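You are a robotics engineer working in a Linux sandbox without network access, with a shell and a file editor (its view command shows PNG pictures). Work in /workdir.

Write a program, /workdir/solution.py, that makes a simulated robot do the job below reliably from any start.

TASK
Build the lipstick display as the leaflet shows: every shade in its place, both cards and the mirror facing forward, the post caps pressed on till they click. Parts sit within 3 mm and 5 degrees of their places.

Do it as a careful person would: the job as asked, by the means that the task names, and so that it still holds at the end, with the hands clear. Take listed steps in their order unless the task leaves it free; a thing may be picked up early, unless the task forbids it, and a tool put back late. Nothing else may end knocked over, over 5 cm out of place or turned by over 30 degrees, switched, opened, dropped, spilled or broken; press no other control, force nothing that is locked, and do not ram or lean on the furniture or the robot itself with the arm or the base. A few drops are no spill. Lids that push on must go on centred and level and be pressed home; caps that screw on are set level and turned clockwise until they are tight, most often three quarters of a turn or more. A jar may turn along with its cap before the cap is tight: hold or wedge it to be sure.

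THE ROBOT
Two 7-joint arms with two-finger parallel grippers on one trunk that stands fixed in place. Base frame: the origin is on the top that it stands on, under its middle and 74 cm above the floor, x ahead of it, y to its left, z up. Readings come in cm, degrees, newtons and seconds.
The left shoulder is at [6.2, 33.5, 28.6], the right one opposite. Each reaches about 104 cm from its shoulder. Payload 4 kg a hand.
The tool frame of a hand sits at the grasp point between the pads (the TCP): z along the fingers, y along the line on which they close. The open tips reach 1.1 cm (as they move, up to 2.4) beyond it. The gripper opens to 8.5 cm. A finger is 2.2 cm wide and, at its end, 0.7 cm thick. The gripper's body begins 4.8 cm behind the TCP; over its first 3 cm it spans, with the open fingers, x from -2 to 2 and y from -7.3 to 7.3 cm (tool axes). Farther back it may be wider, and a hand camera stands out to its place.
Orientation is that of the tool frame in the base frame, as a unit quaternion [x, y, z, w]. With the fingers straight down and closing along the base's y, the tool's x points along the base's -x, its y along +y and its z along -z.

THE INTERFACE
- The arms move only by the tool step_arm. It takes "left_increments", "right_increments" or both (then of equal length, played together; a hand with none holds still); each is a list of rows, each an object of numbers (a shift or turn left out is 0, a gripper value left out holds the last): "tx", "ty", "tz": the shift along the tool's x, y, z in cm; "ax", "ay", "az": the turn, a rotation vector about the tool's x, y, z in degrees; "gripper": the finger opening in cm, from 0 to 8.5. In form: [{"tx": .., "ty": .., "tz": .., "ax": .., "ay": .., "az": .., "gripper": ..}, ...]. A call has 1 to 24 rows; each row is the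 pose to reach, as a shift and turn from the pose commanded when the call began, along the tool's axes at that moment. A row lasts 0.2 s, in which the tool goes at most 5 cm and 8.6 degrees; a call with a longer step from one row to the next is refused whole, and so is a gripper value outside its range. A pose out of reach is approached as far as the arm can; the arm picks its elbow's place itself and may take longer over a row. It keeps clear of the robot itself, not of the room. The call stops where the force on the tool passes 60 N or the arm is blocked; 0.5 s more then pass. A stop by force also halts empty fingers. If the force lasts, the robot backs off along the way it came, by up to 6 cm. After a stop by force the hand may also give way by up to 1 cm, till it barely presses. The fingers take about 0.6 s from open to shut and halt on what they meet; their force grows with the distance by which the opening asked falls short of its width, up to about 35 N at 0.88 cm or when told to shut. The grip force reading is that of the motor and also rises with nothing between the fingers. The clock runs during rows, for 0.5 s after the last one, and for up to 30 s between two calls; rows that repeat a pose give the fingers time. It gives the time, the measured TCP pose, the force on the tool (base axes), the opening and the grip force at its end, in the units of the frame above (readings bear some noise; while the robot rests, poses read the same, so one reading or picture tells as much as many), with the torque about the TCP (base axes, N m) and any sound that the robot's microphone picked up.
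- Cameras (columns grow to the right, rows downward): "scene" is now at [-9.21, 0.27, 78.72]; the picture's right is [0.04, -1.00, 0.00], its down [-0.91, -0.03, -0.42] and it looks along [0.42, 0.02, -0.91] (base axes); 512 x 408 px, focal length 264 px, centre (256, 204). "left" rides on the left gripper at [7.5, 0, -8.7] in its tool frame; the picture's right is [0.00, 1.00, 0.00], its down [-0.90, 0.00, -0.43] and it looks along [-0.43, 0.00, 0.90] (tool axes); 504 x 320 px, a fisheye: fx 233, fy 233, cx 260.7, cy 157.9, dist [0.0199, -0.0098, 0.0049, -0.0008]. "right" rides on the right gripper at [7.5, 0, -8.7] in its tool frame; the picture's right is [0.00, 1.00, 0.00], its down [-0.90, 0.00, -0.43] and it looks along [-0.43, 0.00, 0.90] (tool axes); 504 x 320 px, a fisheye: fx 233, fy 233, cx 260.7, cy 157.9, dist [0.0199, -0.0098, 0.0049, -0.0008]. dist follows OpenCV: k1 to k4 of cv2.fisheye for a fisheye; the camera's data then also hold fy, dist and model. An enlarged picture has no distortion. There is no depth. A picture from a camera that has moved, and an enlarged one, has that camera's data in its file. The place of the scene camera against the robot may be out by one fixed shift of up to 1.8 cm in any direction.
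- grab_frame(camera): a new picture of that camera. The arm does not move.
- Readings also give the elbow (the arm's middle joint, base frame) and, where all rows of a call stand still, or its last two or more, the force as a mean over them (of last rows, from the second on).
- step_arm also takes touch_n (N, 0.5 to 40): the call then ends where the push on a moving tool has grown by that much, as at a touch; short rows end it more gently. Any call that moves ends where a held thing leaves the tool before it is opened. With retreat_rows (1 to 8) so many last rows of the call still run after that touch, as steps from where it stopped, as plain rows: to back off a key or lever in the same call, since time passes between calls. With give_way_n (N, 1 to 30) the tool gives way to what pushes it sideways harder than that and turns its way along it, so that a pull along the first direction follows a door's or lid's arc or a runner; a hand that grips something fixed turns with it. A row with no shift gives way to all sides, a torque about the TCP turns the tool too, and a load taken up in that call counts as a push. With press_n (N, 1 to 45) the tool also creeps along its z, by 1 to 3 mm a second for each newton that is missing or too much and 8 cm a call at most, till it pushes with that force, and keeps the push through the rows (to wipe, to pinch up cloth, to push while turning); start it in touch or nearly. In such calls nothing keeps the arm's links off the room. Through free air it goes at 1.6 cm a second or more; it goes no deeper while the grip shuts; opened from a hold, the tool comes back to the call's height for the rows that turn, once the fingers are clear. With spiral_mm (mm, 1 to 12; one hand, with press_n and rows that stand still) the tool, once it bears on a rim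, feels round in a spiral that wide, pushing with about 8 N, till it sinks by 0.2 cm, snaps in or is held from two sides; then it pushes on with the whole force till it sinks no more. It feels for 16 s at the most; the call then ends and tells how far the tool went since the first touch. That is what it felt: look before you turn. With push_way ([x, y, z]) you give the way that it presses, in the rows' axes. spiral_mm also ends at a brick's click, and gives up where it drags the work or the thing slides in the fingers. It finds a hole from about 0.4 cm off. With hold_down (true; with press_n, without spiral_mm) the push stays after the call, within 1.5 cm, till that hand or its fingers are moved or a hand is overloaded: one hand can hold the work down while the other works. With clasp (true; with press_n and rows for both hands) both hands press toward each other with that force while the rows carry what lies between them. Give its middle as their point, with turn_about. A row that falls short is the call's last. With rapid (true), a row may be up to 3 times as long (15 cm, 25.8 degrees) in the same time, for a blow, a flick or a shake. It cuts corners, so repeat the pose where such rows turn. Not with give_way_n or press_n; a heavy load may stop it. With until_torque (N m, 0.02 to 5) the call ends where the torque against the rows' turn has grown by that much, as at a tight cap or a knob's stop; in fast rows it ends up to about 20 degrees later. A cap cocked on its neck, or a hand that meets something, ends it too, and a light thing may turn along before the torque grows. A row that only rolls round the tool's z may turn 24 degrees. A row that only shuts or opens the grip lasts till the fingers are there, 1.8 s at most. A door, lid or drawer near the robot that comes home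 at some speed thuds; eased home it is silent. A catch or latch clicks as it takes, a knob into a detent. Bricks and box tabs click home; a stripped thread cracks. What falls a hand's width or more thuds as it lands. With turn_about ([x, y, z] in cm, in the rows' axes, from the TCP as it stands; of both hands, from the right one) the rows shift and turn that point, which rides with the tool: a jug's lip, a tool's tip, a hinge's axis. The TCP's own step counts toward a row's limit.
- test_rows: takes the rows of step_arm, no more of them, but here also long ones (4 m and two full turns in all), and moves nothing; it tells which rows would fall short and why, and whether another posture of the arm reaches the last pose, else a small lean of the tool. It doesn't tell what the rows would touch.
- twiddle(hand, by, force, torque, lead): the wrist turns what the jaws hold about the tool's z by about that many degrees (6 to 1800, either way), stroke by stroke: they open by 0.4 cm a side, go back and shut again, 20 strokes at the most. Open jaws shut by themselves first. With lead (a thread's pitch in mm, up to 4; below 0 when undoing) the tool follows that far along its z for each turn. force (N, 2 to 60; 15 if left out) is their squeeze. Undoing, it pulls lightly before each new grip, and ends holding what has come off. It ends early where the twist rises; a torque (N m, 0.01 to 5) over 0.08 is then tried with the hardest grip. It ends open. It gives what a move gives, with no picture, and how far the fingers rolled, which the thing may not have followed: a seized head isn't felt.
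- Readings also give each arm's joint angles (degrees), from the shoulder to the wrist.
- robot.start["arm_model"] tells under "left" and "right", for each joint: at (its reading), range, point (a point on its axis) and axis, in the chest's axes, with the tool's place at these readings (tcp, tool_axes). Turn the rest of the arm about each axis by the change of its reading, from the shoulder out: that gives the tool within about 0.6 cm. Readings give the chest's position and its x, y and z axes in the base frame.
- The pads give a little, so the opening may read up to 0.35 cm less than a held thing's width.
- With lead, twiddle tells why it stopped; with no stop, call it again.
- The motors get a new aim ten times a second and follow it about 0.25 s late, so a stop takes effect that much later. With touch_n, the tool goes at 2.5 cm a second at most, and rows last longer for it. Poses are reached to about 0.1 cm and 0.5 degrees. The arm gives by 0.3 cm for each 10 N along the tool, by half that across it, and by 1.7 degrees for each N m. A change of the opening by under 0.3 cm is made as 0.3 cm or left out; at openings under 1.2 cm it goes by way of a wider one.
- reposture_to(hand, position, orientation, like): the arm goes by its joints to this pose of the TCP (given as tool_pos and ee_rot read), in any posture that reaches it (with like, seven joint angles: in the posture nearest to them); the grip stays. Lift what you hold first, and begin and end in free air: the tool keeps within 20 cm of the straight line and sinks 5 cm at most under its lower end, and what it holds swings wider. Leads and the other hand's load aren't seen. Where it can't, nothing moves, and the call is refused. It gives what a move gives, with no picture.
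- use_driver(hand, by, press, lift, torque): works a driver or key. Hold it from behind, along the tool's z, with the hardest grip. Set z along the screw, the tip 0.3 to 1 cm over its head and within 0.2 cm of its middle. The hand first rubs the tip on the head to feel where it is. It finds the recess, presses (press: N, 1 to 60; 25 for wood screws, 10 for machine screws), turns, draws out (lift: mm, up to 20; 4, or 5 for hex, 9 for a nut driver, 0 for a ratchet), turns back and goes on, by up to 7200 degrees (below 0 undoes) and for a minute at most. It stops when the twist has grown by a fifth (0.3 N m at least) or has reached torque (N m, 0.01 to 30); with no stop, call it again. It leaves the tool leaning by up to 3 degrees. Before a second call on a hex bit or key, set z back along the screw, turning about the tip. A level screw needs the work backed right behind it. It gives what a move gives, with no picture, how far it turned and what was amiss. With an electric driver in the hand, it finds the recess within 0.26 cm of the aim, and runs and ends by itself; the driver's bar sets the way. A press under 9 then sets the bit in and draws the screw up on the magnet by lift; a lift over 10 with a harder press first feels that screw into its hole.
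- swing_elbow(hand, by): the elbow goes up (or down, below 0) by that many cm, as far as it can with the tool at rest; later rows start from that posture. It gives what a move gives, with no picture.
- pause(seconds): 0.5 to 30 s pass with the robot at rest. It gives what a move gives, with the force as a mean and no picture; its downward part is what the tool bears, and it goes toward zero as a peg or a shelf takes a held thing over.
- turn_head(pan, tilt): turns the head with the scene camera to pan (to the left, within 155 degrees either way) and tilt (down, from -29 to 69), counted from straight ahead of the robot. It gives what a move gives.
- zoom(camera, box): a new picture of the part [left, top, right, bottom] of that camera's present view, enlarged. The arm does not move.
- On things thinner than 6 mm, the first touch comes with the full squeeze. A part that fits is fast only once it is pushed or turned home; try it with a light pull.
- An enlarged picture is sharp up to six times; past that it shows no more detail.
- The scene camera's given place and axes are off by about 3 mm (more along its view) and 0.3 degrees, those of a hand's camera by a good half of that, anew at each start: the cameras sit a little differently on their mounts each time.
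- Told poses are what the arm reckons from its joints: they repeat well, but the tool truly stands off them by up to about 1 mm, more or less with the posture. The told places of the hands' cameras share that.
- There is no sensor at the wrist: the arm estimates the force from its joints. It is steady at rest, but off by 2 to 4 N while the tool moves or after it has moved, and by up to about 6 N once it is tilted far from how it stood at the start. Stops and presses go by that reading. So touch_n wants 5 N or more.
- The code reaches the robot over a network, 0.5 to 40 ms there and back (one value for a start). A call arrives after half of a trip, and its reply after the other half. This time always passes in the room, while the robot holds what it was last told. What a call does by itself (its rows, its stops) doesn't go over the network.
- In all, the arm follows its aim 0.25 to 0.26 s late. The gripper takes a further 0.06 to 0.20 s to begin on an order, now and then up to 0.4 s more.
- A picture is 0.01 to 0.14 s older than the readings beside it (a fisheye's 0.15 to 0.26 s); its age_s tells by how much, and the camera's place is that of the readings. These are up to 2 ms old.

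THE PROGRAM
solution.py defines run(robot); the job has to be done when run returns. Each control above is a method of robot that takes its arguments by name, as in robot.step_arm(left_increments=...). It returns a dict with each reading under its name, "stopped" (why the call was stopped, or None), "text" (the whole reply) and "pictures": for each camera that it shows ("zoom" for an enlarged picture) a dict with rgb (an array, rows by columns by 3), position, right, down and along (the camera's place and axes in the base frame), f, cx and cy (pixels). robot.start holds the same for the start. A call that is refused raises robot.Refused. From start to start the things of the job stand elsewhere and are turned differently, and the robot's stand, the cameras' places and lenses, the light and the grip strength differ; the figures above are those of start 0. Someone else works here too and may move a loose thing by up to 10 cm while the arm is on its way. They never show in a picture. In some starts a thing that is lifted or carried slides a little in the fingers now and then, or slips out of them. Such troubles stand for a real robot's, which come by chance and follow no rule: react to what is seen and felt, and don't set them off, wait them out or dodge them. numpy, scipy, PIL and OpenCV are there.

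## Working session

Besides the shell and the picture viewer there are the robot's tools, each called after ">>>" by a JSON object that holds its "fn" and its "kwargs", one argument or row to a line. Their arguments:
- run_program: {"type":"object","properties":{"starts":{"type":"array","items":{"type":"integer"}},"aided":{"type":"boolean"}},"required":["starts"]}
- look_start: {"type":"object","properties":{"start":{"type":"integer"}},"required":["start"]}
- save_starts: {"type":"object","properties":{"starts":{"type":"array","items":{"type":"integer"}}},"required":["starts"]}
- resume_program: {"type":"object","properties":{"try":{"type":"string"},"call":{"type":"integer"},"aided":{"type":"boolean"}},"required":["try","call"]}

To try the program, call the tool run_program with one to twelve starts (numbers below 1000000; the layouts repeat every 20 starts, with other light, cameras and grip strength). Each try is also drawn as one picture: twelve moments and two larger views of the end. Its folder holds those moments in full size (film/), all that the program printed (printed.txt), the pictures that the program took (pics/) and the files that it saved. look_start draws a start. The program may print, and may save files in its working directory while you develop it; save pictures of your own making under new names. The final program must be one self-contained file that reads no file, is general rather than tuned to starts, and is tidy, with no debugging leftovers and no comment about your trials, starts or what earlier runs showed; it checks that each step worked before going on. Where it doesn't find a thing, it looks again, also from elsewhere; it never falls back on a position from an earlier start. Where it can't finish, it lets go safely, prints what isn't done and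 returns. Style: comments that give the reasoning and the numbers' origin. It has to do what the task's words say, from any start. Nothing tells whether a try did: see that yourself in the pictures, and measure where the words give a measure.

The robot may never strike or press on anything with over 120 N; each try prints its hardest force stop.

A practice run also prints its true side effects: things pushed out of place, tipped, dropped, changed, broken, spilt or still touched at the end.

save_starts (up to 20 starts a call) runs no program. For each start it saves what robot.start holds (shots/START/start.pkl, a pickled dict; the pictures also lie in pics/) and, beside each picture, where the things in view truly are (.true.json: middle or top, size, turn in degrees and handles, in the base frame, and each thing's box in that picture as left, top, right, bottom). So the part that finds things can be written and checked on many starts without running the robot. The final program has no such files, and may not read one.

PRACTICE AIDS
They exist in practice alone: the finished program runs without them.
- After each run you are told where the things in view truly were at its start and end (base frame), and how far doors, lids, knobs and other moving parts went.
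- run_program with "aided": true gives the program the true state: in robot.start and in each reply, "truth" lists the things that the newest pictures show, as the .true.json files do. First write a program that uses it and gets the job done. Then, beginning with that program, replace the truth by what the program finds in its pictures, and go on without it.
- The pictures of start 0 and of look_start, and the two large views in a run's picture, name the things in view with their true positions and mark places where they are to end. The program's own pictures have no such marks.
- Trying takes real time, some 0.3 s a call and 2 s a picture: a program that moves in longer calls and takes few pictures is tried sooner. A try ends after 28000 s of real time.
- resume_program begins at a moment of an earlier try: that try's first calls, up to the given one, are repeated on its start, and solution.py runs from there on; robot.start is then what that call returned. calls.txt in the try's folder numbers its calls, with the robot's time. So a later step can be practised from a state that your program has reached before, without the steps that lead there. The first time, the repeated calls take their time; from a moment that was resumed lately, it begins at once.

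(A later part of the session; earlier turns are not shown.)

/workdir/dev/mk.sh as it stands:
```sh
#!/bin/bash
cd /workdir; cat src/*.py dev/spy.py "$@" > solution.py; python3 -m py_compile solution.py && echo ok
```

```bash
cd /workdir && cat dev/spy.py dev/inject.py dev/cfg.py dev/dry.py dev/sum.py dev/ed.py; nproc; free -g
```

```text
# ---- development logging (not part of the final program)
import sys, pickle, traceback, builtins, re, time
np.set_printoptions(precision=2, suppress=True, linewidth=200)
LOG = open('log.txt', 'w'); STATE = dict(n=0, t=0, k=0); FITS = []
def log(*a):
    builtins.print(f"[{STATE['n']} {STATE['t']:.0f}s]", *a, file=LOG, flush=True)
def print(*a):
    log('PRINT', *a)
    if any(w in str(a[0]) for w in ('Not done', 'CRASH', 'display', 'Trouble')): builtins.print(*a)
def ps(F): return f"{F[:3,3]} yaw {yaw_of(F):.1f} tilt {tilt_of(F):.1f}"
class Spy:
    def __init__(s, r): s._r = r
    def __getattr__(s, k):
        a = getattr(s._r, k)
        if k in ('start', 'Refused'): return a
        def f(**kw):
            r = a(**kw); STATE['n'] += 1; STATE['t'] = r.get('time', STATE['t'])
            side = kw.get('hand') or ('left' if 'left_increments' in kw else 'right')
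            extra = [l for l in r['text'].split('\n') if not re.match(r'(time|left_|right_|chest|head pan|left joints allow|right joints allow)', l) and l.strip()]
            if k == 'step_arm':
                rows = kw[side + '_increments']; opts = {o: v for o, v in kw.items() if 'incr' not in o and o != 'push_way'}
                if opts or r['stopped'] or len(rows) == 1 and rows[0].get('gripper') == 0 or extra:
                    log(' step', side[0], len(rows), opts, 'pos', np.array(r[side + '_tool_pos']), 'F', np.array(r[side + '_ft_force']).round(1), 'w', r[side + '_grip_width'], r[side + '_gripper_force'], '|', ' / '.join(extra).replace('the force on the tool changed by as much as was asked', 'TOUCH').split('; the commanded pose')[0][:300], 'HEARD' * ('heard' in r['text']))
            elif k == 'test_rows':
                if 'every row' not in r['text']: log(' test', r['text'][:300])
            elif k in ('reposture_to',) or r.get('stopped') or k != 'zoom' and 'sound' in r['text'].lower(): log(' ', k, ' / '.join(extra)[:200])
            if r.get('truth'): STATE['truth'] = r['truth']
            return r
        return f
_fit = fit
def true_gap(th, F):
    if th is None or not STATE.get('truth'): return ''
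    words = th.name.split(); mid = carry(F, (th.corners.min(0) + th.corners.max(0)) / 2)
    c = [o for o in STATE['truth'] if all(w in o['name'].split() for w in words)]
    if not c: return ''
    o = min(c, key=lambda o: norm(np.array(o['centre']) - mid))
    return f"TRUE gap {np.array(o['centre']) - mid} tilt {o.get('tilt')} yaw {o.get('yaw')}"
def pack(v):
    return {k: (v.rgb.astype('uint8') if k == 'rgb' else getattr(v, k)) for k in ('rgb', 'focal', 'middle', 'camera', 'hand', 'opening')}
PACKS = {}
def fit(solids, frame, views, reach, screens=(), **kw):
    F, q = _fit(solids, frame, views, reach, screens, **kw)
    f = sys._getframe(1)
    if f.f_code.co_name == '<genexpr>': f = f.f_back
    who = f.f_code.co_name; L = f.f_locals
    th = L.get('thing') or getattr(L.get('hold'), 'thing', None)
    d = inverse(L['pads'] if who == 'regard' else frame) @ F
    if who != 'calibrate' and not (who == 'settle' and any(n in [x.name for x in traceback.extract_stack()] for n in ('guesses', 'identify'))):
        T = F @ L['sits'] if who == 'regard' else F @ inverse(frame) @ L['guess'] if who == 'settle' else None
        who = f.f_back.f_code.co_name if who == 'settle' else who + '/' + f.f_back.f_back.f_code.co_name if who == 'regard' else who
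        gap = true_gap(th, T) if T is not None else ''
        if not (who.startswith('regard') and reach[2] > 1):
            log(f' fit#{len(FITS)}', who, getattr(th, 'name', ''), 'd', d[:3, 3], turn_of(d), 'q', round(q, 2), gap)
        for v in views[:3]:
            if not hasattr(v, 'packed'): v.packed = pack(v)
        FITS.append(dict(who=who, name=getattr(th, 'name', ''), solids=[(s.shape, s.frame, s.half, s.sharp, s.bevel) for s in solids], frame=frame, result=F, reach=reach, q=q, T=T, gap=gap,
                         screens=[(s.shape, s.frame, s.half, s.sharp, s.bevel) for s in screens], views=[v.packed for v in views[:3]]))
    return F, q
_regard = Handler.regard
def regard(self):
    h = self.hold; before = h.pose; _regard(self); d = inverse(level(before) @ turn(z=yaw_of(h.arm.pose))) @ h.pose @ inverse(before) @ level(before) @ turn(z=yaw_of(h.arm.pose))
    log(' REGARD', h.thing.name, 'foot moved', d[:3, 3], turn_of(d), true_gap(h.thing, h.pose))
Handler.regard = regard
_plan_move = plan_move
def plan_move(arms, thing, *a, **kw):
    p = _plan_move(arms, thing, *a, **kw)
    if sys._getframe(1).f_code.co_name != 'choose' or not p: return p
    if p: log('PLAN', thing.name, ps(thing.pose), '->', p.arm.side, 'pick yaw', round(yaw_of(thing.pose @ p.spin @ p.grasp.hand)), 'to', p.place[:3, 3].round(), round(tilt_of(p.place)), 'put yaw', round(yaw_of(p.place @ p.grasp.hand)), 'lean', round(180 - tilt_of(p.grasp.hand)), 'cost', round(p.cost, 1))
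    else: log('PLAN', thing.name, ps(thing.pose), 'none')
    return p
_calibrate = Scene.calibrate
def calibrate(self, arm, *a):
    _calibrate(self, arm, *a); d = inverse(CAMERA_MOUNT) @ arm.mount
    log('CAL', arm.side, d[:3, 3], turn_of(d), 'offset', arm.offset, 'base', ps(self.base.pose))
Scene.calibrate = calibrate
_run = run
def run(robot):
    t0 = time.process_time()
    try: _run(Spy(robot))
    except Exception: print('CRASH', traceback.format_exc()[-1500:])
    import resource; log('cpu', round(time.process_time() - t0), 'MB', resource.getrusage(resource.RUSAGE_SELF).ru_maxrss // 1000)
    pickle.dump(FITS, open('fits.pkl', 'wb'))

_find = Finder.find
def find(self, thing):
    try: _find(self, thing)
    finally:
        log('FIND', thing.name, 'none' if thing.pose is None else ps(thing.pose) + ' ' + true_gap(thing, thing.pose),
            [(o['centre'], o['tilt']) for o in STATE.get('truth', []) if all(w in o['name'].split() for w in thing.name.split())])
Finder.find = find

_identify = Finder.identify; IDS = []
def identify(self, thing, guess, views):
    ok = _identify(self, thing, guess, views)
    log(f'IDENT#{len(IDS)}', thing.name, len(views), ps(guess), '->', ok and ps(thing.pose) + ' ' + true_gap(thing, thing.pose))
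    IDS.append(dict(name=thing.name, guess=guess, ok=ok, views=[pack(v) for v in views], things=[t.pose for t in self.things], index=self.things.index(thing), truth=STATE.get('truth')))
    pickle.dump(IDS[-1], open(f'id{len(IDS) - 1}.pkl', 'wb')); IDS[-1] = None
    return ok
Finder.identify = identify
_guesses = Finder.guesses; GS = []
def guesses(self, thing, chart):
    if len(chart.views) < 10:
        pickle.dump(dict(name=thing.name, haunts=thing.haunts, views=[pack(v) for v in chart.views], things=[t.pose for t in self.things], index=self.things.index(thing), truth=STATE.get('truth')), open(f'gs{len(GS)}.pkl', 'wb'))
        log(f'GUESS#{len(GS)}', thing.name); GS.append(0)
    return _guesses(self, thing, chart)
Finder.guesses = guesses


# drops on purpose, to practise the recovery
DROPPED = set(); RNG = np.random.default_rng(1)
_move = Scene.move
def move(self, arm, way, **options):
    h = self.hold
    if h and len(way) > 4 and sys._getframe(1).f_code.co_name == 'travel' and h.thing not in DROPPED and any(w in h.thing.name for w in WHICH):
        DROPPED.add(h.thing); k = max(int(len(way) * RNG.uniform(*SHARE)), 2)
        if k > 20: arm.follow(way[:k - 4]); way = way[k - 4:]; k = 4
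        rows = arm.rows(way[:k], arm.pose); rows[-1]['gripper'] = h.width + 1.2
        arm.note(arm.call('step_arm', **{arm.side + '_increments': rows})); arm.aim = arm.pose; arm.squeeze(0)
        log('NOTE dropped', h.thing.name, ps(h.pose)); self.check_hold()
    _move(self, arm, way, **options)
Scene.move = move
_steps = Builder.steps
def steps(self):
    for parts, supports in _steps(self):
        yield {t: a for t, a in parts.items() if not any(w in t.name for w in SKIP)}, supports
Builder.steps = steps
WHICH=('cap','pink gloss','red gloss','pot','red lip','purple lip','brown lip'); SHARE=(0.15,0.6); SKIP=('mirror','strip','orange','beige','purple gloss','pink lip')
# dry run of the planning on stored layouts, with no robot:  python dry.py seed_count layouts...
from sv import *
import time, itertools
from dataclasses import replace
G['print']=lambda *a:None
G['fit']=lambda solids,frame,*a:(frame,1)
class FakeRobot:
    class Refused(Exception): pass
    def __init__(s,n): s.start=pickle.load(open(f'{ROOT}/shots/0/start.pkl','rb'))
def fake(arm):
    arm.told=arm.pose
    def follow(way,step=4,grip=None,**o):
        for h in way:
            w=arm.wrist_turn(h); arm.told=h
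            if w is not None: arm.reply[arm.side+'_joint angles']=[0]*6+[-arm.sign*w]
        if grip is not None: arm.reply[arm.side+'_grip_width']=grip or arm.want
        arm.reply['stopped']=None; return None
    arm.reply=dict(arm.reply); arm.follow=follow; arm.rest=lambda *a:None; arm.reaches=lambda way:all(arm.wrist_turn(h) is not None for h in way[-1:]); arm.look_round=lambda:[]; arm.call=lambda *a,**k:None; arm.note=lambda r:None
    def press(*a,**k): arm.clicks+=1
    arm.touch=lambda g,*a:(follow([g]),True)[1]; arm.press=press; arm.want=0
class Dry(Builder):
    def look_at(s,arm,*a):
        v=type('V',(),{})(); v.hand=arm.pose; return v
    def settle(s,thing,guess,*a,**k): return guess,1
    def identify(s,*a): return True
    def regard(s): pass
    def sight(s,place,*a): return place
    def level_out(s,*a): pass
    def check_hold(s): pass
    def sink(s,aim,depth): s.hold.arm.follow([s.hold.hand_at(aim)]); return True
    def take(s,thing,plan):
        plan.arm.want=plan.grasp.width; s.line+=f" {plan.arm.side[0]}{180-tilt_of(plan.grasp.hand):.0f}:{plan.cost:.0f}"; s.takes+=1; super().take(thing,plan)
def setup(n,seed=0):
    b=Dry(FakeRobot(0)); [fake(a) for a in b.arms]; b.line=''; b.takes=0
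    big=pickle.load(open(f'{ROOT}/tmp/big{n}.pkl','rb')); sm=pickle.load(open(f'{ROOT}/tmp/small{n}.pkl','rb'))
    b.base.pose,b.rack.pose,b.leaflet.pose=big['base'],big['rack'],big['leaflet']; b.fill_rack()
    for t in b.loose: t.pose=sm[t.name+str(int(t is b.caps[1]))]
    f=f'{ROOT}/tmp/bare{n}.npy'
    if not os.path.exists(f): np.save(f,Chart([v for s,v in survey(n)[0]],TABLE_LOW,TABLE_HIGH).layer('bare',0))
    b.bare=np.load(f)
    rng=np.random.default_rng(seed); b0=[replace(t) for t in b.things]
    for t in b.loose if seed else ():
        for _ in range(30):
            a=rng.uniform(0,2*np.pi); P=shift(*rng.uniform(3,10)*np.array([np.cos(a),np.sin(a)]))@t.pose@turn(z=rng.uniform(-20,20))
            if clearance(t.solids,shift(z=.2)@P,b.cloud(t),2.1)>2 and -8<P[0,3]<60 and abs(P[1,3])<68: t.pose=P; break
    feet=cloud_of(b0); b.table=cv2.convexHull(feet[feet[:,2]<1,:2].astype('float32'))
    for a in b.arms: a.follow([shift(z=36-a.pose[2,3])@a.pose]); b.working=None; b.park(a)
    return b
if __name__=='__main__':
  for seed in map(int,sys.argv[1].split(',')):
    for n in map(int,sys.argv[2:]):
        t0=time.time(); b=setup(n,seed)
        def pr(t): b.line+=f' [{t}]'
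        G['print']=pr; b.survey=lambda:None; b.build()
        miss=[t.name for t in b.racked+b.loose if t not in b.done]
        if miss: b.line+=f' [MISSING {miss}]'
        if b.takes>19: b.line+=f' [takes {b.takes}]'
        print(n,seed,b.line if os.environ.get('V') else ''.join(__import__('re').findall(r'\[.*?\]',b.line)),round(time.time()-t0),flush=True)
# compact summary of logs: python sum.py 014
import sys,glob,re
vec=lambda s:[float(x) for x in s.split()]
for f in sorted(glob.glob(f'/workdir/runs/{sys.argv[1]}*/log.txt'),key=lambda f:int(f.split('start')[-1].split('/')[0])):
    print('==',f.split('/')[-2]); L=open(f).read().split('\n')
    for l in L:
        show=any(w in l for w in (' test ','spiral','CRASH','none','cpu','NOTE')) or ('heard' in l and 'snap' not in l) or ('stopped' in l and 'TOUCH' not in l)
        if 'PRINT' in l:
            m=re.search(r'foot at \[(.*?)\] (\S+)',l)
            show=not m or max(map(abs,vec(m.group(1))+[float(m.group(2))]))>.3
        m=re.search(r'REGARD.*moved \[(.*?)\] \[(.*?)\]',l)
        if m and (max(map(abs,vec(m.group(1))))>.2 or max(map(abs,vec(m.group(2))))>1.2): show=True
        m=re.search(r'TRUE gap \[(.*?)\] tilt (\S+)',l)
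        if m and max(map(abs,vec(m.group(1))))>.32 and ' spot ' not in l and ' regard' not in l: show=True
        m=re.search(r' q ([\d.]+)',l)
        if m and float(m.group(1))<.5 and ' spot ' not in l: show=True
        if show: print(re.sub(r'\s+',' ',l)[:int(sys.argv[2]) if len(sys.argv)>2 else 170])
def edit(p,*pairs):
    p='/workdir/'+p; s=open(p).read()
    for a,b in zip(pairs[::2],pairs[1::2]):
        assert a in s,(p,a)
        s=s.replace(a,b)
    open(p,'w').write(s)
def span(p,first,after,new):
    p='/workdir/'+p; s=open(p).read(); a=s.index(first); b=s.index(after,a+1) if after else len(s)
    open(p,'w').write(s[:a]+new+s[b:])
2
               total        used        free      shared  buff/cache   available
Mem:               3           0           3           0           0           3
Swap:              0           0           0
```

```bash
cd /workdir && dev/mk.sh && cat dev/sv.py && ls runs | tail -5 && du -sh runs tmp && df -h /workdir | tail -1
```

```text
ok
import pickle,glob,sys,os,json
import numpy as np, cv2
from PIL import Image
ROOT='/workdir'
def lib():
    g={}
    for f in sorted(glob.glob(ROOT+'/src/*.py')):
        exec(compile(open(f).read(),f,'exec'),g)
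    return g
G=lib(); globals().update({k:v for k,v in G.items() if not k.startswith('__')})
def unpack(d):
    v=View.__new__(View); v.__dict__=dict(d); v.likenesses={}; return v
def survey(n):
    f=glob.glob(f'{ROOT}/runs/0{"09" if n<10 else "10"}_start{n}/survey.pkl')[0]
    d=pickle.load(open(f,'rb')); T=[]
    for s,v,t in d:
        for o in t or []:
            if not any(o['name']==p['name'] and np.hypot(*np.subtract(o['centre'],p['centre'])[:2])<.5 for p in T): T.append(o)
    return [(s,unpack(v)) for s,v,t in d],T
def u8(im): return np.clip(im,0,255).astype('uint8')
def save(im,f): Image.fromarray(u8(im)).save(ROOT+'/tmp/'+f)
def tile(ims,cols,scale=1):
    ims=[cv2.resize(u8(i),None,fx=scale,fy=scale,interpolation=cv2.INTER_AREA if scale<1 else cv2.INTER_CUBIC) for i in ims]
    h=max(i.shape[0] for i in ims); w=max(i.shape[1] for i in ims); cols=min(cols,len(ims))
    W=np.zeros((h*((len(ims)+cols-1)//cols),w*cols,3),'uint8')
    for j,i in enumerate(ims):
        if i.ndim==2: i=np.dstack([i]*3)
        W[(j//cols)*h:(j//cols)*h+i.shape[0],(j%cols)*w:(j%cols)*w+i.shape[1]]=i
    return W
def draw(v,solids,frame,scale=2,im=None,col=(0,255,0),gain=1,screens=(),crop=False):
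    if im is None: im=cv2.resize(u8(255*(np.clip(v.rgb/255*gain,0,1))**.75),None,fx=scale,fy=scale,interpolation=cv2.INTER_CUBIC)
    e=Edges(v,solids,frame,.1,screens)
    for p in e.pixels:
        cv2.circle(im,tuple((((p+.5)*scale-.5)*16).astype(int)),14,col,-1,cv2.LINE_AA,4)
    if crop and len(e.pixels):
        lo=np.maximum((e.pixels.min(0)*scale-crop).astype(int),0); hi=(e.pixels.max(0)*scale+crop).astype(int)
        im=im[lo[1]:hi[1],lo[0]:hi[0]]
    return im
def rect(v,frame,x0,x1,y0,y1,z,res):
    xs=x1-(np.arange(int(round((x1-x0)/res)))+.5)*res; ys=y1-(np.arange(int(round((y1-y0)/res)))+.5)*res
    X,Y=np.meshgrid(xs,ys,indexing='ij')
    return cv2.remap(v.rgb,v.pixels(carry(frame,np.stack([X,Y,np.full_like(X,z)],-1))).astype('float32'),None,cv2.INTER_CUBIC)
np.set_printoptions(precision=3,suppress=True,linewidth=160)
021_start31
022_start0
022_start26
022_start28
022_start4
7.0G	runs
137M	tmp
/dev/vda        252G  8.6G   73G  11% /
```

>>> {"fn": "run_program", "kwargs": {
  "starts": [24,35,33,20],
  "aided": true
}}

```text
start 24: the program ran to its end; ended at 1780 s after 1399 calls; force stops 0; side effects: none; picture: runs/023_start24/film.png
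truly, at the start (base frame, cm): grooved post middle [32.0, 35.0, 8.9], turned -90.0 degrees; grooved post middle [32.0, 29.0, 8.9], turned -90.0 degrees; header card middle [36.3, 26.5, 4.0], turned -90.0 degrees; shade strip middle [27.7, 26.5, 2.4], turned -90.0 degrees; round mirror middle [32.0, 19.5, 6.6], turned -90.0 degrees; gloss riser middle [46.7, 13.2, 2.2], turned -72.0 degrees; wand pot middle [8.2, 20.6, 3.4], turned -81.0 degrees; red tester lipstick middle [23.4, -36.1, 3.6], turned -171.0 degrees; orange tester lipstick middle [23.0, -31.7, 3.6], turned -81.0 degrees; pink tester lipstick middle [11.0, -26.0, 3.6], turned 108.0 degrees; purple tester lipstick middle [26.2, -40.5, 3.6], turned 18.0 degrees; beige tester lipstick middle [-3.5, -28.3, 3.6], turned 69.0 degrees; brown tester lipstick middle [21.6, -56.5, 3.6], turned 26.0 degrees; pink tester gloss middle [18.0, -36.8, 3.9], turned -76.0 degrees; orange tester gloss middle [28.8, -48.3, 3.9], turned -121.0 degrees; red tester gloss middle [27.9, -27.7, 3.9], turned -115.0 degrees
truly, at the end (base frame, cm): grooved post middle [29.2, 5.5, 9.2], turned -90.0 degrees; grooved post middle [29.2, -17.5, 9.2], turned 90.0 degrees; header card middle [29.2, -6.1, 13.1], turned -90.0 degrees; shade strip middle [15.7, -6.1, 2.7], turned -90.0 degrees; round mirror middle [23.0, -18.8, 6.9], turned -90.0 degrees; gloss riser middle [24.0, -6.0, 3.0], turned -90.0 degrees; wand pot middle [23.0, 6.9, 4.2], turned -59.0 degrees; red tester lipstick middle [18.8, 3.1, 4.4], turned -51.0 degrees; orange tester lipstick middle [18.8, -0.7, 4.4], turned 39.0 degrees; pink tester lipstick middle [18.8, -4.3, 4.4], turned -71.0 degrees; purple tester lipstick middle [18.8, -7.8, 4.4], turned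 153.0 degrees; beige tester lipstick middle [18.9, -11.4, 4.4], turned 52.0 degrees; brown tester lipstick middle [18.8, -15.1, 4.4], turned -65.0 degrees; pink tester gloss middle [24.1, -0.1, 7.3], turned -90.0 degrees; orange tester gloss middle [24.0, -4.1, 7.3], turned -90.0 degrees; red tester gloss middle [24.0, -8.1, 7.3], turned -90.0 degrees
Trouble: the wand pot is no longer where it was.
Trouble: the left arm finds no free way.
Trouble: the beige lipstick has slipped out of the fingers.
The display is built.

start 35: the program ran to its end; ended at 1419 s after 1159 calls; force stops 0; side effects: none; picture: runs/023_start35/film.png
truly, at the start (base frame, cm): grooved post middle [32.0, 40.0, 8.9], turned -90.0 degrees; grooved post middle [32.0, 34.0, 8.9], turned -90.0 degrees; header card middle [36.3, 31.5, 4.0], turned -90.0 degrees; shade strip middle [27.7, 31.5, 2.4], turned -90.0 degrees; round mirror middle [32.0, 24.5, 6.6], turned -90.0 degrees; gloss riser middle [45.0, 0.1, 2.2], turned -20.0 degrees; wand pot middle [44.3, 27.2, 3.4], turned 93.0 degrees; red tester lipstick middle [13.1, -29.5, 3.6], turned -103.0 degrees; orange tester lipstick middle [26.0, -22.0, 3.6], turned -79.0 degrees; pink tester lipstick middle [18.7, -25.8, 3.6], turned -148.0 degrees; purple tester lipstick middle [-0.9, -38.4, 3.6], turned 115.0 degrees; beige tester lipstick middle [18.9, -38.2, 3.6], turned -106.0 degrees; brown tester lipstick middle [24.9, -48.5, 3.6], turned 2.0 degrees; pink tester gloss middle [25.4, -36.8, 3.9], turned -59.0 degrees; orange tester gloss middle [29.9, -43.9, 3.9], turned -84.0 degrees; red tester gloss middle [34.7, -13.3, 3.9], turned -82.0 degrees
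truly, at the end (base frame, cm): grooved post middle [29.2, 10.5, 9.2], turned -90.0 degrees; grooved post middle [29.2, -12.5, 9.2], turned 90.0 degrees; header card middle [29.2, -1.0, 13.1], turned -90.0 degrees; shade strip middle [15.7, -0.9, 2.7], turned -90.0 degrees; round mirror middle [23.0, -13.8, 6.9], turned -90.0 degrees; gloss riser middle [23.9, -1.0, 3.0], turned -90.0 degrees; wand pot middle [22.9, 11.9, 4.2], turned 169.0 degrees; red tester lipstick middle [18.7, 8.0, 4.4], turned 61.0 degrees; orange tester lipstick middle [18.9, 4.4, 4.4], turned 56.0 degrees; pink tester lipstick middle [18.7, 0.8, 4.4], turned 151.0 degrees; beige tester lipstick middle [18.8, -6.4, 4.4], turned 29.0 degrees; brown tester lipstick middle [18.7, -10.0, 4.4], turned 167.0 degrees; pink tester gloss middle [23.9, 5.1, 7.3], turned -90.0 degrees; orange tester gloss middle [23.9, 1.1, 7.3], turned -90.0 degrees; red tester gloss middle [23.9, -3.0, 7.3], turned -90.0 degrees; purple tester gloss middle [23.9, -7.0, 7.3], turned -90.0 degrees
Trouble: the right arm finds no free way.
The display is built.

start 33: the program ran to its end; ended at 1301 s after 1111 calls; force stops 0; side effects: none; picture: runs/023_start33/film.png
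truly, at the start (base frame, cm): grooved post middle [32.0, 50.0, 8.9], turned -90.0 degrees; grooved post middle [32.0, 44.0, 8.9], turned -90.0 degrees; header card middle [36.3, 41.5, 4.0], turned -90.0 degrees; shade strip middle [27.7, 41.5, 2.4], turned -90.0 degrees; round mirror middle [32.0, 34.5, 6.6], turned -90.0 degrees; gloss riser middle [-3.8, 46.6, 2.2], turned 79.0 degrees; wand pot middle [45.2, 23.7, 3.4], turned -159.0 degrees; red tester lipstick middle [14.1, -21.0, 3.6], turned -144.0 degrees; orange tester lipstick middle [19.4, -28.8, 3.6], turned 151.0 degrees; pink tester lipstick middle [21.9, -21.5, 3.6], turned -61.0 degrees; purple tester lipstick middle [5.9, 13.2, 3.6], turned -68.0 degrees; beige tester lipstick middle [9.0, -14.8, 3.6], turned -1.0 degrees; brown tester lipstick middle [15.5, -14.9, 3.6], turned -112.0 degrees; pink tester gloss middle [26.6, -18.5, 3.9], turned -124.0 degrees; orange tester gloss middle [30.7, -36.9, 3.9], turned -64.0 degrees; red tester gloss middle [27.6, -14.1, 3.9], turned -95.0 degrees
truly, at the end (base frame, cm): grooved post middle [29.2, 20.5, 9.2], turned -90.0 degrees; grooved post middle [29.2, -2.5, 9.2], turned 90.0 degrees; header card middle [29.3, 8.9, 13.1], turned -90.0 degrees; shade strip middle [15.7, 9.0, 2.7], turned -90.0 degrees; round mirror middle [23.0, -3.8, 6.9], turned -90.0 degrees; gloss riser middle [24.0, 9.1, 3.0], turned -90.0 degrees; wand pot middle [23.0, 21.9, 4.2], turned 153.0 degrees; red tester lipstick middle [18.8, 18.0, 4.4], turned -171.0 degrees; orange tester lipstick middle [18.8, 14.4, 4.4], turned 61.0 degrees; pink tester lipstick middle [18.9, 10.8, 4.4], turned -106.0 degrees; purple tester lipstick middle [18.8, 7.1, 4.4], turned -113.0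 degrees; beige tester lipstick middle [18.8, 3.6, 4.4], turned 29.0 degrees; brown tester lipstick middle [18.8, 0.1, 4.4], turned -52.0 degrees; pink tester gloss middle [24.0, 15.0, 7.3], turned -90.0 degrees; orange tester gloss middle [24.0, 11.0, 7.3], turned -90.0 degrees; red tester gloss middle [23.9, 7.1, 7.3], turned -90.0 degrees
The display is built.

start 20: the program ran to its end; ended at 1900 s after 2313 calls; force stops 0; side effects: none; picture: runs/023_start20/film.png
truly, at the start (base frame, cm): grooved post middle [42.0, 40.0, 8.9], turned -90.0 degrees; grooved post middle [42.0, 34.0, 8.9], turned -90.0 degrees; header card middle [46.3, 31.5, 4.0], turned -90.0 degrees; shade strip middle [37.7, 31.5, 2.4], turned -90.0 degrees; round mirror middle [42.0, 24.5, 6.6], turned -90.0 degrees; gloss riser middle [26.3, 33.0, 2.2], turned -62.0 degrees; wand pot middle [20.1, 47.5, 3.4], turned -1.0 degrees; red tester lipstick middle [8.1, -17.9, 3.6], turned -90.0 degrees; orange tester lipstick middle [23.0, -48.4, 3.6], turned -11.0 degrees; pink tester lipstick middle [7.7, -13.1, 3.6], turned 119.0 degrees; purple tester lipstick middle [27.7, -35.3, 3.6], turned 53.0 degrees; beige tester lipstick middle [20.1, -11.9, 3.6], turned -122.0 degrees; brown tester lipstick middle [22.9, -41.2, 3.6], turned -136.0 degrees; pink tester gloss middle [36.9, -38.8, 3.9], turned -94.0 degrees; orange tester gloss middle [41.7, -37.3, 3.9], turned -79.0 degrees; red tester gloss middle [36.6, -23.8, 3.9], turned -63.0 degrees
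truly, at the end (base frame, cm): grooved post middle [39.2, 10.5, 9.2], turned -90.0 degrees; grooved post middle [39.2, -12.5, 9.2], turned 90.0 degrees; header card middle [15.8, 0.5, 0.2], turned -90.0 degrees; shade strip middle [25.7, -0.9, 2.7], turned -90.0 degrees; round mirror middle [33.0, -13.8, 6.9], turned -90.0 degrees; gloss riser middle [33.9, -1.0, 3.0], turned -90.0 degrees; wand pot middle [20.1, 47.5, 3.4], turned -1.0 degrees; red tester lipstick middle [28.8, 8.0, 4.4], turned -90.0 degrees; orange tester lipstick middle [23.0, -48.4, 3.6], turned -11.0 degrees; pink tester lipstick middle [28.8, 0.8, 4.4], turned 149.0 degrees; purple tester lipstick middle [27.7, -35.3, 3.6], turned 53.0 degrees; beige tester lipstick middle [20.1, -11.9, 3.6], turned -122.0 degrees; brown tester lipstick middle [22.9, -41.2, 3.6], turned -136.0 degrees; pink tester gloss middle [36.9, -38.8, 3.9], turned -94.0 degrees; orange tester gloss middle [41.7, -37.3, 3.9], turned -79.0 degrees; red tester gloss middle [36.6, -23.8, 3.9], turned -63.0 degrees
Trouble: the left arm finds no free way.
Trouble: the left arm finds no free way.
Trouble: the left arm finds no free way.
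Trouble: the left arm finds no free way.
Trouble: the header card is nowhere to be seen.
Trouble: the header card is nowhere to be seen.
Trouble: the header card is nowhere to be seen.
Trouble: the header card is nowhere to be seen.
Trouble: the header card is nowhere to be seen.
Trouble: the left arm finds no free way.
Trouble: the left arm finds no free way.
Trouble: the left arm finds no free way.
Trouble: the left arm finds no free way.
Trouble: the left arm finds no free way.
Trouble: the left arm finds no free way.
Trouble: the left arm finds no free way.
Trouble: the left arm finds no free way.
Trouble: the left arm finds no free way.
Trouble: the left arm finds no free way.
Trouble: the left arm finds no free way.
Trouble: the left arm finds no free way.
Trouble: the left arm finds no free way.
Trouble: the left arm finds no free way.
Trouble: the left arm finds no free way.
Trouble: the left arm finds no free way.
Trouble: the left arm finds no free way.
Trouble: the left arm finds no free way.
Trouble: the left arm finds no free way.
Trouble: the left arm finds no free way.
Trouble: the left arm was stopped: out of reach.
Trouble: the left arm was stopped: out of reach.
Trouble: the left arm was stopped: out of reach.
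Trouble: the left arm was stopped: out of reach.
Trouble: the left arm was stopped: out of reach.
Trouble: the left arm finds no free way.
Trouble: the left arm finds no free way.
Trouble: the left arm finds no free way.
Trouble: the left arm finds no free way.
Trouble: the left arm finds no free way.
Trouble: the left arm finds no free way.
Trouble: the left arm finds no free way.
Trouble: the left arm finds no free way.
Trouble: the left arm finds no free way.
Trouble: the left arm finds no free way.
Trouble: the left arm finds no free way.
Trouble: the left arm finds no free way.
Trouble: the left arm finds no free way.
Trouble: the left arm finds no free way.
Trouble: the left arm finds no free way.
Trouble: the left arm finds no free way.
Trouble: the left arm finds no free way.
Trouble: the left arm finds no free way.
Trouble: the left arm finds no free way.
Trouble: the left arm finds no free way.
Trouble: the left arm finds no free way.
Not done: header card, pink gloss, orange gloss, red gloss, purple gloss, orange lipstick, purple lipstick, beige lipstick, brown lipstick, wand pot, post cap, post cap.
```

```bash
cd /workdir && grep -n -v -E "fit#|step" runs/023_start20/log.txt | cut -c1-260 | head -70
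```

```text
1:[194 175s] CAL right [-0.11  0.08 -0.57] [ 0.02 -0.04  0.02] offset [0. 0. 0.] base [33.11 -1.08  0.  ] yaw -0.0 tilt 0.0
2:[266 246s] CAL left [ 0.03  0.02 -0.16] [-0.06  0.27  0.03] offset [ 0.17 -0.01  0.  ] base [33.11 -1.08  0.  ] yaw -0.0 tilt 0.0
19:[266 246s] PLAN post [42.16 39.88  0.5 ] yaw -0.1 tilt 0.0 -> left pick yaw 90 to [39. 10.  1.] 0 put yaw 90 lean 0 cost 1.9
27:[291 298s]  REGARD post foot moved [-0.01 -0.07  0.03] [-0.2  -0.06  0.08] TRUE gap [-0.16  0.16  0.09] tilt 0 yaw -90.0
30:[294 300s]  REGARD post foot moved [ 0.01  0.02 -0.01] [-0.08  0.06  0.1 ] TRUE gap [-0.08  0.2   0.09] tilt 0 yaw -90.0
36:[301 309s]  REGARD post foot moved [ 0.05 -0.05  0.03] [-0.04 -0.25  0.16] TRUE gap [-0.11  0.14  0.01] tilt 0 yaw -90.0
37:[301 309s] PRINT post foot at [0.01 0.07 0.04] 0.05
39:[305 313s] PLAN post [42.15 33.88  0.5 ] yaw -0.1 tilt 0.0 -> left pick yaw -90 to [ 39. -13.   1.] 0 put yaw 90 lean 0 cost 2.1
40:[305 313s] PLAN post [42.15 33.88  0.5 ] yaw -0.1 tilt 0.0 -> left pick yaw -90 to [ 39. -13.   1.] 0 put yaw 90 lean 10 cost 2.7
41:[305 313s] PLAN post [42.15 33.88  0.5 ] yaw -0.1 tilt 0.0 -> left pick yaw -90 to [ 39. -13.   1.] 0 put yaw 90 lean 10 cost 2.8
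42:[305 313s] PLAN post [42.15 33.88  0.5 ] yaw -0.1 tilt 0.0 -> left pick yaw -90 to [ 39. -13.   1.] 0 put yaw 90 lean 20 cost 3.6
50:[332 352s]  REGARD post foot moved [0.01 0.04 0.03] [ 0.   0.  -0.1] TRUE gap [-0.11  0.18  0.11] tilt 0 yaw 90.0
53:[335 354s]  REGARD post foot moved [-0.01  0.06  0.02] [ 0.22  0.05 -0.04] TRUE gap [-0.11  0.16  0.09] tilt 0 yaw 90.0
59:[342 363s]  REGARD post foot moved [0.   0.02 0.01] [ 0.08 -0.12 -0.15] TRUE gap [-0.08  0.16  0.04] tilt 0 yaw 90.0
60:[342 363s] PRINT post foot at [-0.03 -0.    0.01] 0.02
62:[346 367s] PLAN header card [46.44 31.38  0.5 ] yaw -0.1 tilt 0.0 -> left pick yaw -90 to [39. -1. 10.] 0 put yaw -90 lean 0 cost 2.4
69:[372 402s]  REGARD header card foot moved [-0.02  0.04  0.02] [0.13 0.01 0.14] TRUE gap [-0.01  0.11 -0.02] tilt 0 yaw -90.0
71:[375 409s] PRINT header card levelled at [ 0.11  0.07 -0.64]
73:[379 412s]  REGARD header card foot moved [ 0.03  0.03 -0.01] [ 0.06 -0.11 -0.02] TRUE gap [-0.08  0.22 -0.72] tilt 5 yaw -90.0
79:[387 425s]  REGARD header card foot moved [-0.04  0.01  0.  ] [ 0.06  0.04 -0.05] TRUE gap [-0.01  1.2  -1.56] tilt 42 yaw -90.0
80:[387 425s] PRINT header card foot at [0.03 0.01 0.86] 0.87
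83:[390 428s]  REGARD header card foot moved [ 0.04 -0.05 -0.  ] [ 0.11 -0.03  0.02] TRUE gap [-0.01  1.24 -1.49] tilt 42 yaw -90.0
84:[390 428s] PRINT header card foot at [-0.08 -0.03  0.79] 0.81
86:[394 439s] PRINT header card levelled at [ 0.04 -0.05 -1.05]
88:[398 441s]  REGARD header card foot moved [ 0.01  0.02 -0.01] [ 0.11 -0.02  0.04] TRUE gap [-0.04  1.21 -2.54] tilt 42 yaw -90.0
94:[406 453s]  REGARD header card foot moved [-0.03  0.03  0.01] [ 0.05 -0.03 -0.01] TRUE gap [-0.02  1.18 -2.54] tilt 42 yaw -90.0
95:[406 453s] PRINT header card foot at [ 0.05 -0.02  1.84] 1.85
98:[409 456s]  REGARD header card foot moved [0.   0.01 0.  ] [ 0.07 -0.04 -0.01] TRUE gap [-0.02  1.28 -2.54] tilt 42 yaw -90.0
99:[409 456s] PRINT header card foot at [ 0.06 -0.02  1.84] 1.86
101:[413 467s] PRINT header card levelled at [ 0.01  0.05 -1.05]
103:[417 469s]  REGARD header card foot moved [-0.    0.    0.01] [ 0.15 -0.03  0.03] TRUE gap [-0.07  1.21 -3.56] tilt 42 yaw -90.0
108:[424 480s]  REGARD header card foot moved [ 0.02  0.01 -0.  ] [0.13 0.04 0.06] TRUE gap [-0.09  1.26 -3.59] tilt 42 yaw -89.0
109:[424 480s] PRINT header card foot at [ 0.04 -0.01  2.89] 2.89
112:[427 483s]  REGARD header card foot moved [ 0.   -0.06 -0.02] [ 0.18 -0.06 -0.05] TRUE gap [ 0.07  1.23 -3.57] tilt 42 yaw -89.0
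113:[427 483s] PRINT header card foot at [-0.12  0.02  2.87] 2.89
115:[431 493s] PRINT header card levelled at [ 0.04 -0.06 -1.02]
117:[435 495s]  REGARD header card foot moved [-0.01  0.04  0.02] [ 0.07 -0.05  0.02] TRUE gap [ 0.05  1.24 -4.64] tilt 42 yaw -90.0
122:[442 504s]  REGARD header card foot moved [-0.    0.03  0.02] [ 0.14  0.02 -0.04] TRUE gap [ 0.02  1.2  -4.64] tilt 42 yaw -89.0
123:[442 504s] PRINT header card foot at [ 0.04 -0.07  3.94] 3.98
126:[445 508s]  REGARD header card foot moved [-0.01  0.   -0.03] [ 0.14 -0.01 -0.03] TRUE gap [-0.02  1.27 -4.63] tilt 42 yaw -89.0
127:[445 508s] PRINT header card foot at [-0.01 -0.04  3.93] 3.94
129:[449 517s] PRINT header card levelled at [-0.02 -0.04 -1.01]
131:[453 520s]  REGARD header card foot moved [-0.03 -0.01  0.02] [ 0.04 -0.04 -0.  ] TRUE gap [ 0.01  1.26 -5.66] tilt 42 yaw -89.0
136:[460 528s]  REGARD header card foot moved [ 0.08 -0.02  0.01] [ 0.05 -0.07 -0.11] TRUE gap [-0.04  1.31 -5.66] tilt 42 yaw -90.0
137:[460 528s] PRINT header card foot at [-0.08 -0.08  4.96] 4.97
140:[463 531s]  REGARD header card foot moved [-0.03  0.04 -0.02] [0.12 0.04 0.13] TRUE gap [-0.01  1.28 -5.68] tilt 42 yaw -89.0
141:[463 531s] PRINT header card foot at [ 0.01 -0.04  4.98] 5.01
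143:[467 540s] PRINT header card levelled at [ 0.05 -0.05 -0.97]
145:[471 543s]  REGARD header card foot moved [ 0.01 -0.03 -0.03] [0.19 0.06 0.04] TRUE gap [ 0.1   1.19 -6.55] tilt 42 yaw -89.0
150:[478 550s]  REGARD header card foot moved [-0.03  0.09  0.04] [ 0.12 -0.05 -0.08] TRUE gap [-0.08  1.24 -6.63] tilt 42 yaw -90.0
151:[478 550s] PRINT header card foot at [0.14 0.   5.93] 5.95
154:[481 554s]  REGARD header card foot moved [ 0.   -0.13 -0.01] [ 0.14 -0.02  0.02] TRUE gap [ 0.04  1.21 -6.6 ] tilt 42 yaw -90.0
155:[481 554s] PRINT header card foot at [0.03 0.01 5.91] 5.97
157:[485 563s] PRINT header card levelled at [ 0.   -0.1  -0.87]
159:[489 565s]  REGARD header card foot moved [ 0.01  0.22 -0.03] [-0.02 -0.11 -0.01] TRUE gap [-0.15  1.23 -7.45] tilt 42 yaw -90.0
164:[496 572s]  REGARD header card foot moved [-0.03  0.12  0.02] [ 0.13 -0.06 -0.07] TRUE gap [-0.28  1.19 -7.48] tilt 42 yaw -89.0
165:[496 572s] PRINT header card foot at [0.16 0.03 6.78] 6.8
168:[499 575s]  REGARD header card foot moved [0.05 0.04 0.03] [ 0.18 -0.06 -0.46] TRUE gap [-0.33  1.21 -7.5 ] tilt 42 yaw -89.0
169:[499 575s] PRINT header card foot at [ 0.12 -0.08  6.8 ] 6.81
171:[503 583s] PRINT header card levelled at [-0.07 -0.05 -0.18]
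173:[507 586s]  REGARD header card foot moved [-0.03  0.1  -0.02] [-0.15  0.01  0.07] TRUE gap [-0.46  1.27 -7.69] tilt 43 yaw -89.0
177:[513 591s]  REGARD header card foot moved [-0.01  0.04 -0.02] [ 0.71 -0.06  0.79] TRUE gap [-0.32  1.29 -7.65] tilt 44 yaw -89.0
178:[513 591s] PRINT header card foot at [0.06 0.05 7.16] 7.21
180:[517 599s] PRINT header card levelled at [ 0.01  0.   -0.05]
182:[521 602s]  REGARD header card foot moved [ 0.01 -0.07  0.05] [ 0.61 -0.06 -0.06] TRUE gap [-0.4   1.24 -7.77] tilt 44 yaw -90.0
186:[527 607s]  REGARD header card foot moved [ 0.03  0.03 -0.  ] [ 0.29 -0.06  0.05] TRUE gap [-0.44  1.31 -7.67] tilt 44 yaw -91.0
187:[527 607s] PRINT header card foot at [ 0.06 -0.05  7.18] 7.18
189:[531 614s] PRINT header card levelled at [ 0.   -0.13  0.04]
191:[535 617s]  REGARD header card foot moved [-0.04 -0.05 -0.01] [ 0.23  0.03 -0.1 ] TRUE gap [-0.45  1.31 -7.68] tilt 44 yaw -91.0
195:[541 622s]  REGARD header card foot moved [-0.01 -0.02  0.01] [ 0.13 -0.    0.05] TRUE gap [-0.39  1.26 -7.66] tilt 44 yaw -91.0
```

View /workdir/runs/023_start20/film.png

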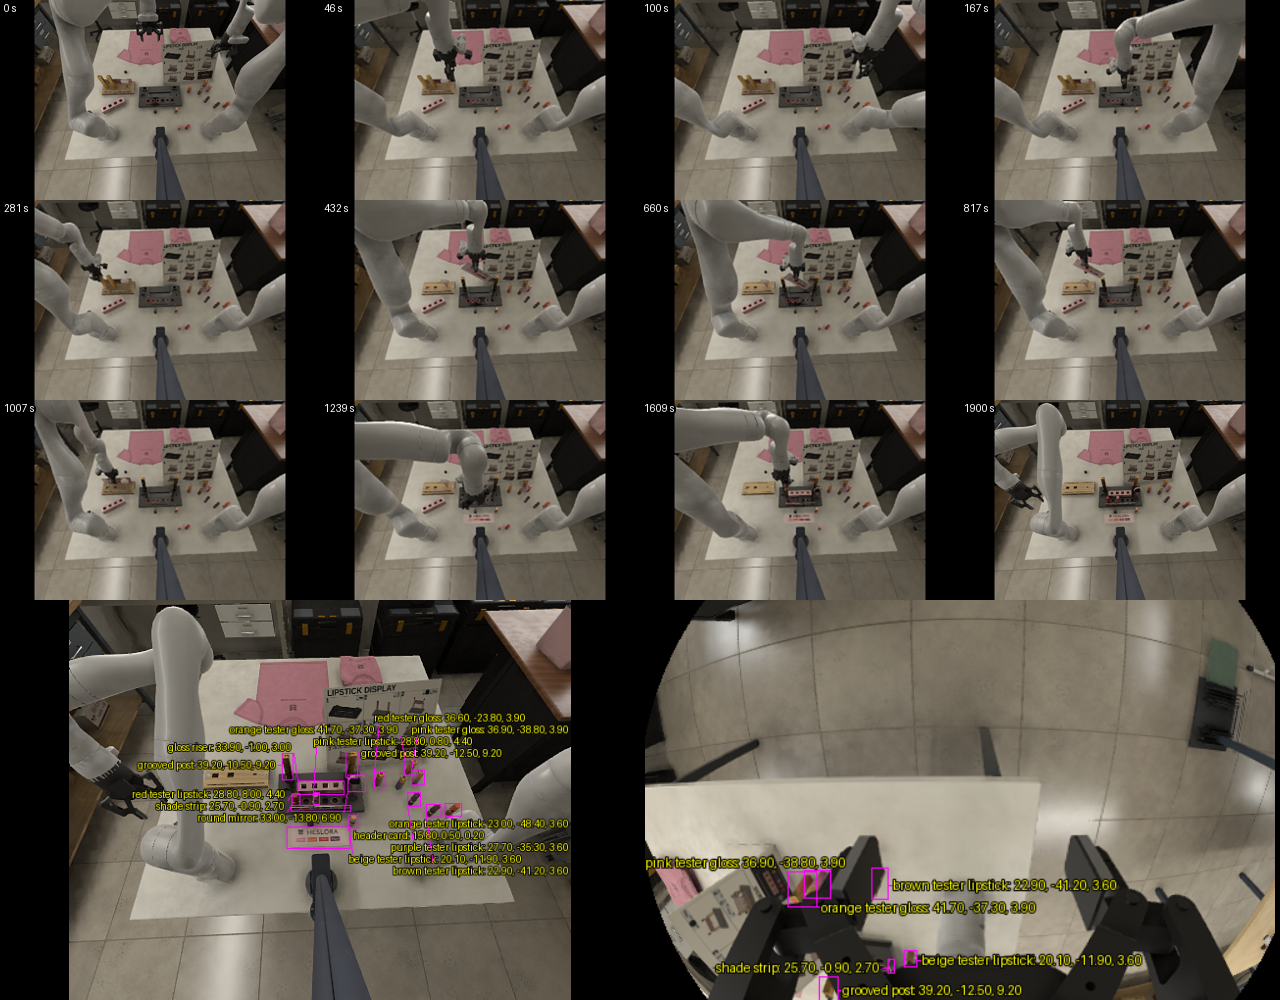

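```bash
cd /workdir && sed -n '54,84p' runs/023_start20/log.txt | cut -c1-260; grep -h "header card levelled" runs/02[123]*/log.txt runs/017*/log.txt | awk '!/start20/' | cut -c1-100 | head -40
```

```text
[336 354s]  fit#39 sight post d [-0.01 -0.05  0.  ] [0. 0. 0.] q 0.86 
[339 358s]  step l 11 {'touch_n': 6} pos [ 39.12 -12.06  18.29] F [ 0.8  0.5 -1.4] w 1.99 29.9 |  
[340 362s]  step l 15 {'touch_n': 6} pos [ 39.13 -12.05  15.9 ] F [-0.7  1.4  0.2] w 1.99 30.1 | stopped in row 15 (left hand): TOUCH 
[342 363s]  fit#40 regard/sink post d [0.   0.01 0.02] [ 0.17 -0.08 -0.15] q 0.86 TRUE gap [-0.08  0.16  0.04] tilt 0 yaw 90.0
[342 363s]  fit#42 regard/sink post d [0.   0.01 0.04] [ 0.12 -0.24 -0.09] q 0.86 TRUE gap [-0.08  0.15  0.02] tilt 0 yaw 90.0
[342 363s]  REGARD post foot moved [0.   0.02 0.01] [ 0.08 -0.12 -0.15] TRUE gap [-0.08  0.16  0.04] tilt 0 yaw 90.0
[342 363s] PRINT post foot at [-0.03 -0.    0.01] 0.02
[346 367s]  fit#43 let_go post d [ 0.   -0.04  0.  ] [0.   0.   0.29] q 0.82 TRUE gap [-0.1   0.17  0.05] tilt 0 yaw 90.0
[346 367s] PLAN header card [46.44 31.38  0.5 ] yaw -0.1 tilt 0.0 -> left pick yaw -90 to [39. -1. 10.] 0 put yaw -90 lean 0 cost 2.4
[355 378s]  fit#44 take header card d [-0.06 -0.01  0.  ] [ 0.    0.   -0.02] q 0.97 TRUE gap [-0.08  0.13  0.  ] tilt 0 yaw -90.0
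[357 381s]  step l 11 {'touch_n': 8} pos [46.21 33.77  7.1 ] F [-1.5 -0.6 -0.6] w 2.31 0.0 |  
[359 382s]  fit#45 take header card d [-0.01  0.02  0.  ] [0.   0.   0.03] q 0.95 TRUE gap [-0.07  0.11  0.  ] tilt 0 yaw -90.0
[361 384s]  step l 1 {} pos [46.25 33.79  7.15] F [-1.7 -0.1  0.7] w 0.32 24.5 |  
[363 385s]  fit#46 take header card d [-0.04 -0.03  0.  ] [0. 0. 0.] q 0.98 TRUE gap [-0.04  0.14  0.  ] tilt 0 yaw -90.0
[372 402s]  fit#47 regard/lower header card d [ 0.   -0.01  0.  ] [ 0.   -0.    0.09] q 0.95 TRUE gap [-0.01  0.11 -0.02] tilt 0 yaw -90.0
[372 402s]  REGARD header card foot moved [-0.02  0.04  0.02] [0.13 0.01 0.14] TRUE gap [-0.01  0.11 -0.02] tilt 0 yaw -90.0
[374 408s]  step l 24 {'touch_n': 8} pos [38.68  1.23 22.76] F [-0.7 -0.6 -0.2] w 0.28 25.2 | stopped in row 24 (left hand): TOUCH 
[375 409s] PRINT header card levelled at [ 0.11  0.07 -0.64]
[379 412s]  fit#48 regard/lower header card d [-0. -0.  0.] [ 0.   -0.    0.02] q 0.9 TRUE gap [-0.08  0.22 -0.72] tilt 5 yaw -90.0
[379 412s]  REGARD header card foot moved [ 0.03  0.03 -0.01] [ 0.06 -0.11 -0.02] TRUE gap [-0.08  0.22 -0.72] tilt 5 yaw -90.0
[380 412s]  fit#49 sight header card d [-0.01  0.05  0.  ] [ 0.    0.   -0.13] q 0.81 
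[383 416s]  step l 10 {'touch_n': 6} pos [39.22  1.24 22.5 ] F [-0.2 -2.6  2.3] w 0.28 25.1 |  
[384 421s]  step l 24 {'touch_n': 6} pos [39.21  1.1  17.73] F [ 0.4 -3.5  2.5] w 0.28 24.8 |  
[385 424s]  step l 14 {'touch_n': 6} pos [39.18  1.25 16.39] F [-0.2 -1.6  0. ] w 0.28 24.6 | stopped in row 10 (left hand): TOUCH 
[387 425s]  fit#50 regard/sink header card d [0.   0.01 0.  ] [-0.   0.  -0.3] q 0.35 TRUE gap [-0.    1.2  -1.56] tilt 42 yaw -90.0
[387 425s]  REGARD header card foot moved [-0.04  0.01  0.  ] [ 0.06  0.04 -0.05] TRUE gap [-0.01  1.2  -1.56] tilt 42 yaw -90.0
[387 425s] PRINT header card foot at [0.03 0.01 0.86] 0.87
[388 427s]  step l 15 {'touch_n': 12} pos [39.21  1.31 16.41] F [ 0.9 -3.   0.1] w 0.28 24.9 | stopped in row 8 (left hand): TOUCH 
[390 428s]  fit#51 regard/sink header card d [0.   0.07 0.  ] [-0.02  0.    0.33] q 0.29 TRUE gap [-0.09  1.24 -1.49] tilt 42 yaw -90.0
[390 428s]  REGARD header card foot moved [ 0.04 -0.05 -0.  ] [ 0.11 -0.03  0.02] TRUE gap [-0.01  1.24 -1.49] tilt 42 yaw -90.0
[390 428s] PRINT header card foot at [-0.08 -0.03  0.79] 0.81
[370 419s] PRINT header card levelled at [-0.   -0.05  0.03]
[361 419s] PRINT header card levelled at [ 0.03 -0.01  0.02]
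[360 429s] PRINT header card levelled at [ 0.   -0.02  0.02]
[360 389s] PRINT header card levelled at [ 0.04 -0.05 -0.03]
[373 408s] PRINT header card levelled at [ 0.03 -0.09  0.02]
[367 409s] PRINT header card levelled at [ 0.12 -0.01 -0.02]
[363 401s] PRINT header card levelled at [-0.07 -0.06 -0.05]
[376 426s] PRINT header card levelled at [-0.    0.01  0.  ]
[375 409s] PRINT header card levelled at [ 0.11  0.07 -0.64]
[394 439s] PRINT header card levelled at [ 0.04 -0.05 -1.05]
[413 467s] PRINT header card levelled at [ 0.01  0.05 -1.05]
[431 493s] PRINT header card levelled at [ 0.04 -0.06 -1.02]
[449 517s] PRINT header card levelled at [-0.02 -0.04 -1.01]
[467 540s] PRINT header card levelled at [ 0.05 -0.05 -0.97]
[485 563s] PRINT header card levelled at [ 0.   -0.1  -0.87]
[503 583s] PRINT header card levelled at [-0.07 -0.05 -0.18]
[517 599s] PRINT header card levelled at [ 0.01  0.   -0.05]
[531 614s] PRINT header card levelled at [ 0.   -0.13  0.04]
[545 630s] PRINT header card levelled at [ 0.03 -0.03 -0.05]
[559 646s] PRINT header card levelled at [ 0.03 -0.02  0.06]
[573 661s] PRINT header card levelled at [ 0.02 -0.07 -0.07]
[587 677s] PRINT header card levelled at [ 0.03 -0.01  0.08]
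[601 692s] PRINT header card levelled at [ 0.01 -0.04 -0.01]
[615 708s] PRINT header card levelled at [0.02 0.03 0.  ]
[629 724s] PRINT header card levelled at [0.01 0.   0.01]
[643 740s] PRINT header card levelled at [ 0.02 -0.02 -0.02]
[657 755s] PRINT header card levelled at [ 0.04 -0.   -0.05]
[671 771s] PRINT header card levelled at [ 0.09 -0.    0.05]
[685 786s] PRINT header card levelled at [ 0.01 -0.01 -0.07]
[699 802s] PRINT header card levelled at [ 0.01 -0.    0.05]
[721 828s] PRINT header card levelled at [0.6  0.01 2.59]
[734 843s] PRINT header card levelled at [-0.01 -0.04  0.75]
[747 858s] PRINT header card levelled at [-0.01 -0.02 -0.07]
[760 874s] PRINT header card levelled at [-0.02 -0.02  0.1 ]
[773 890s] PRINT header card levelled at [-0.01 -0.07 -0.08]
[786 906s] PRINT header card levelled at [ 0.   -0.04  0.01]
[799 921s] PRINT header card levelled at [ 0.01 -0.04 -0.04]
[816 941s] PRINT header card levelled at [ 0.01 -0.09 -0.04]
[829 957s] PRINT header card levelled at [ 0.05  0.   -0.07]
[842 972s] PRINT header card levelled at [-0.01 -0.04 -0.02]
```

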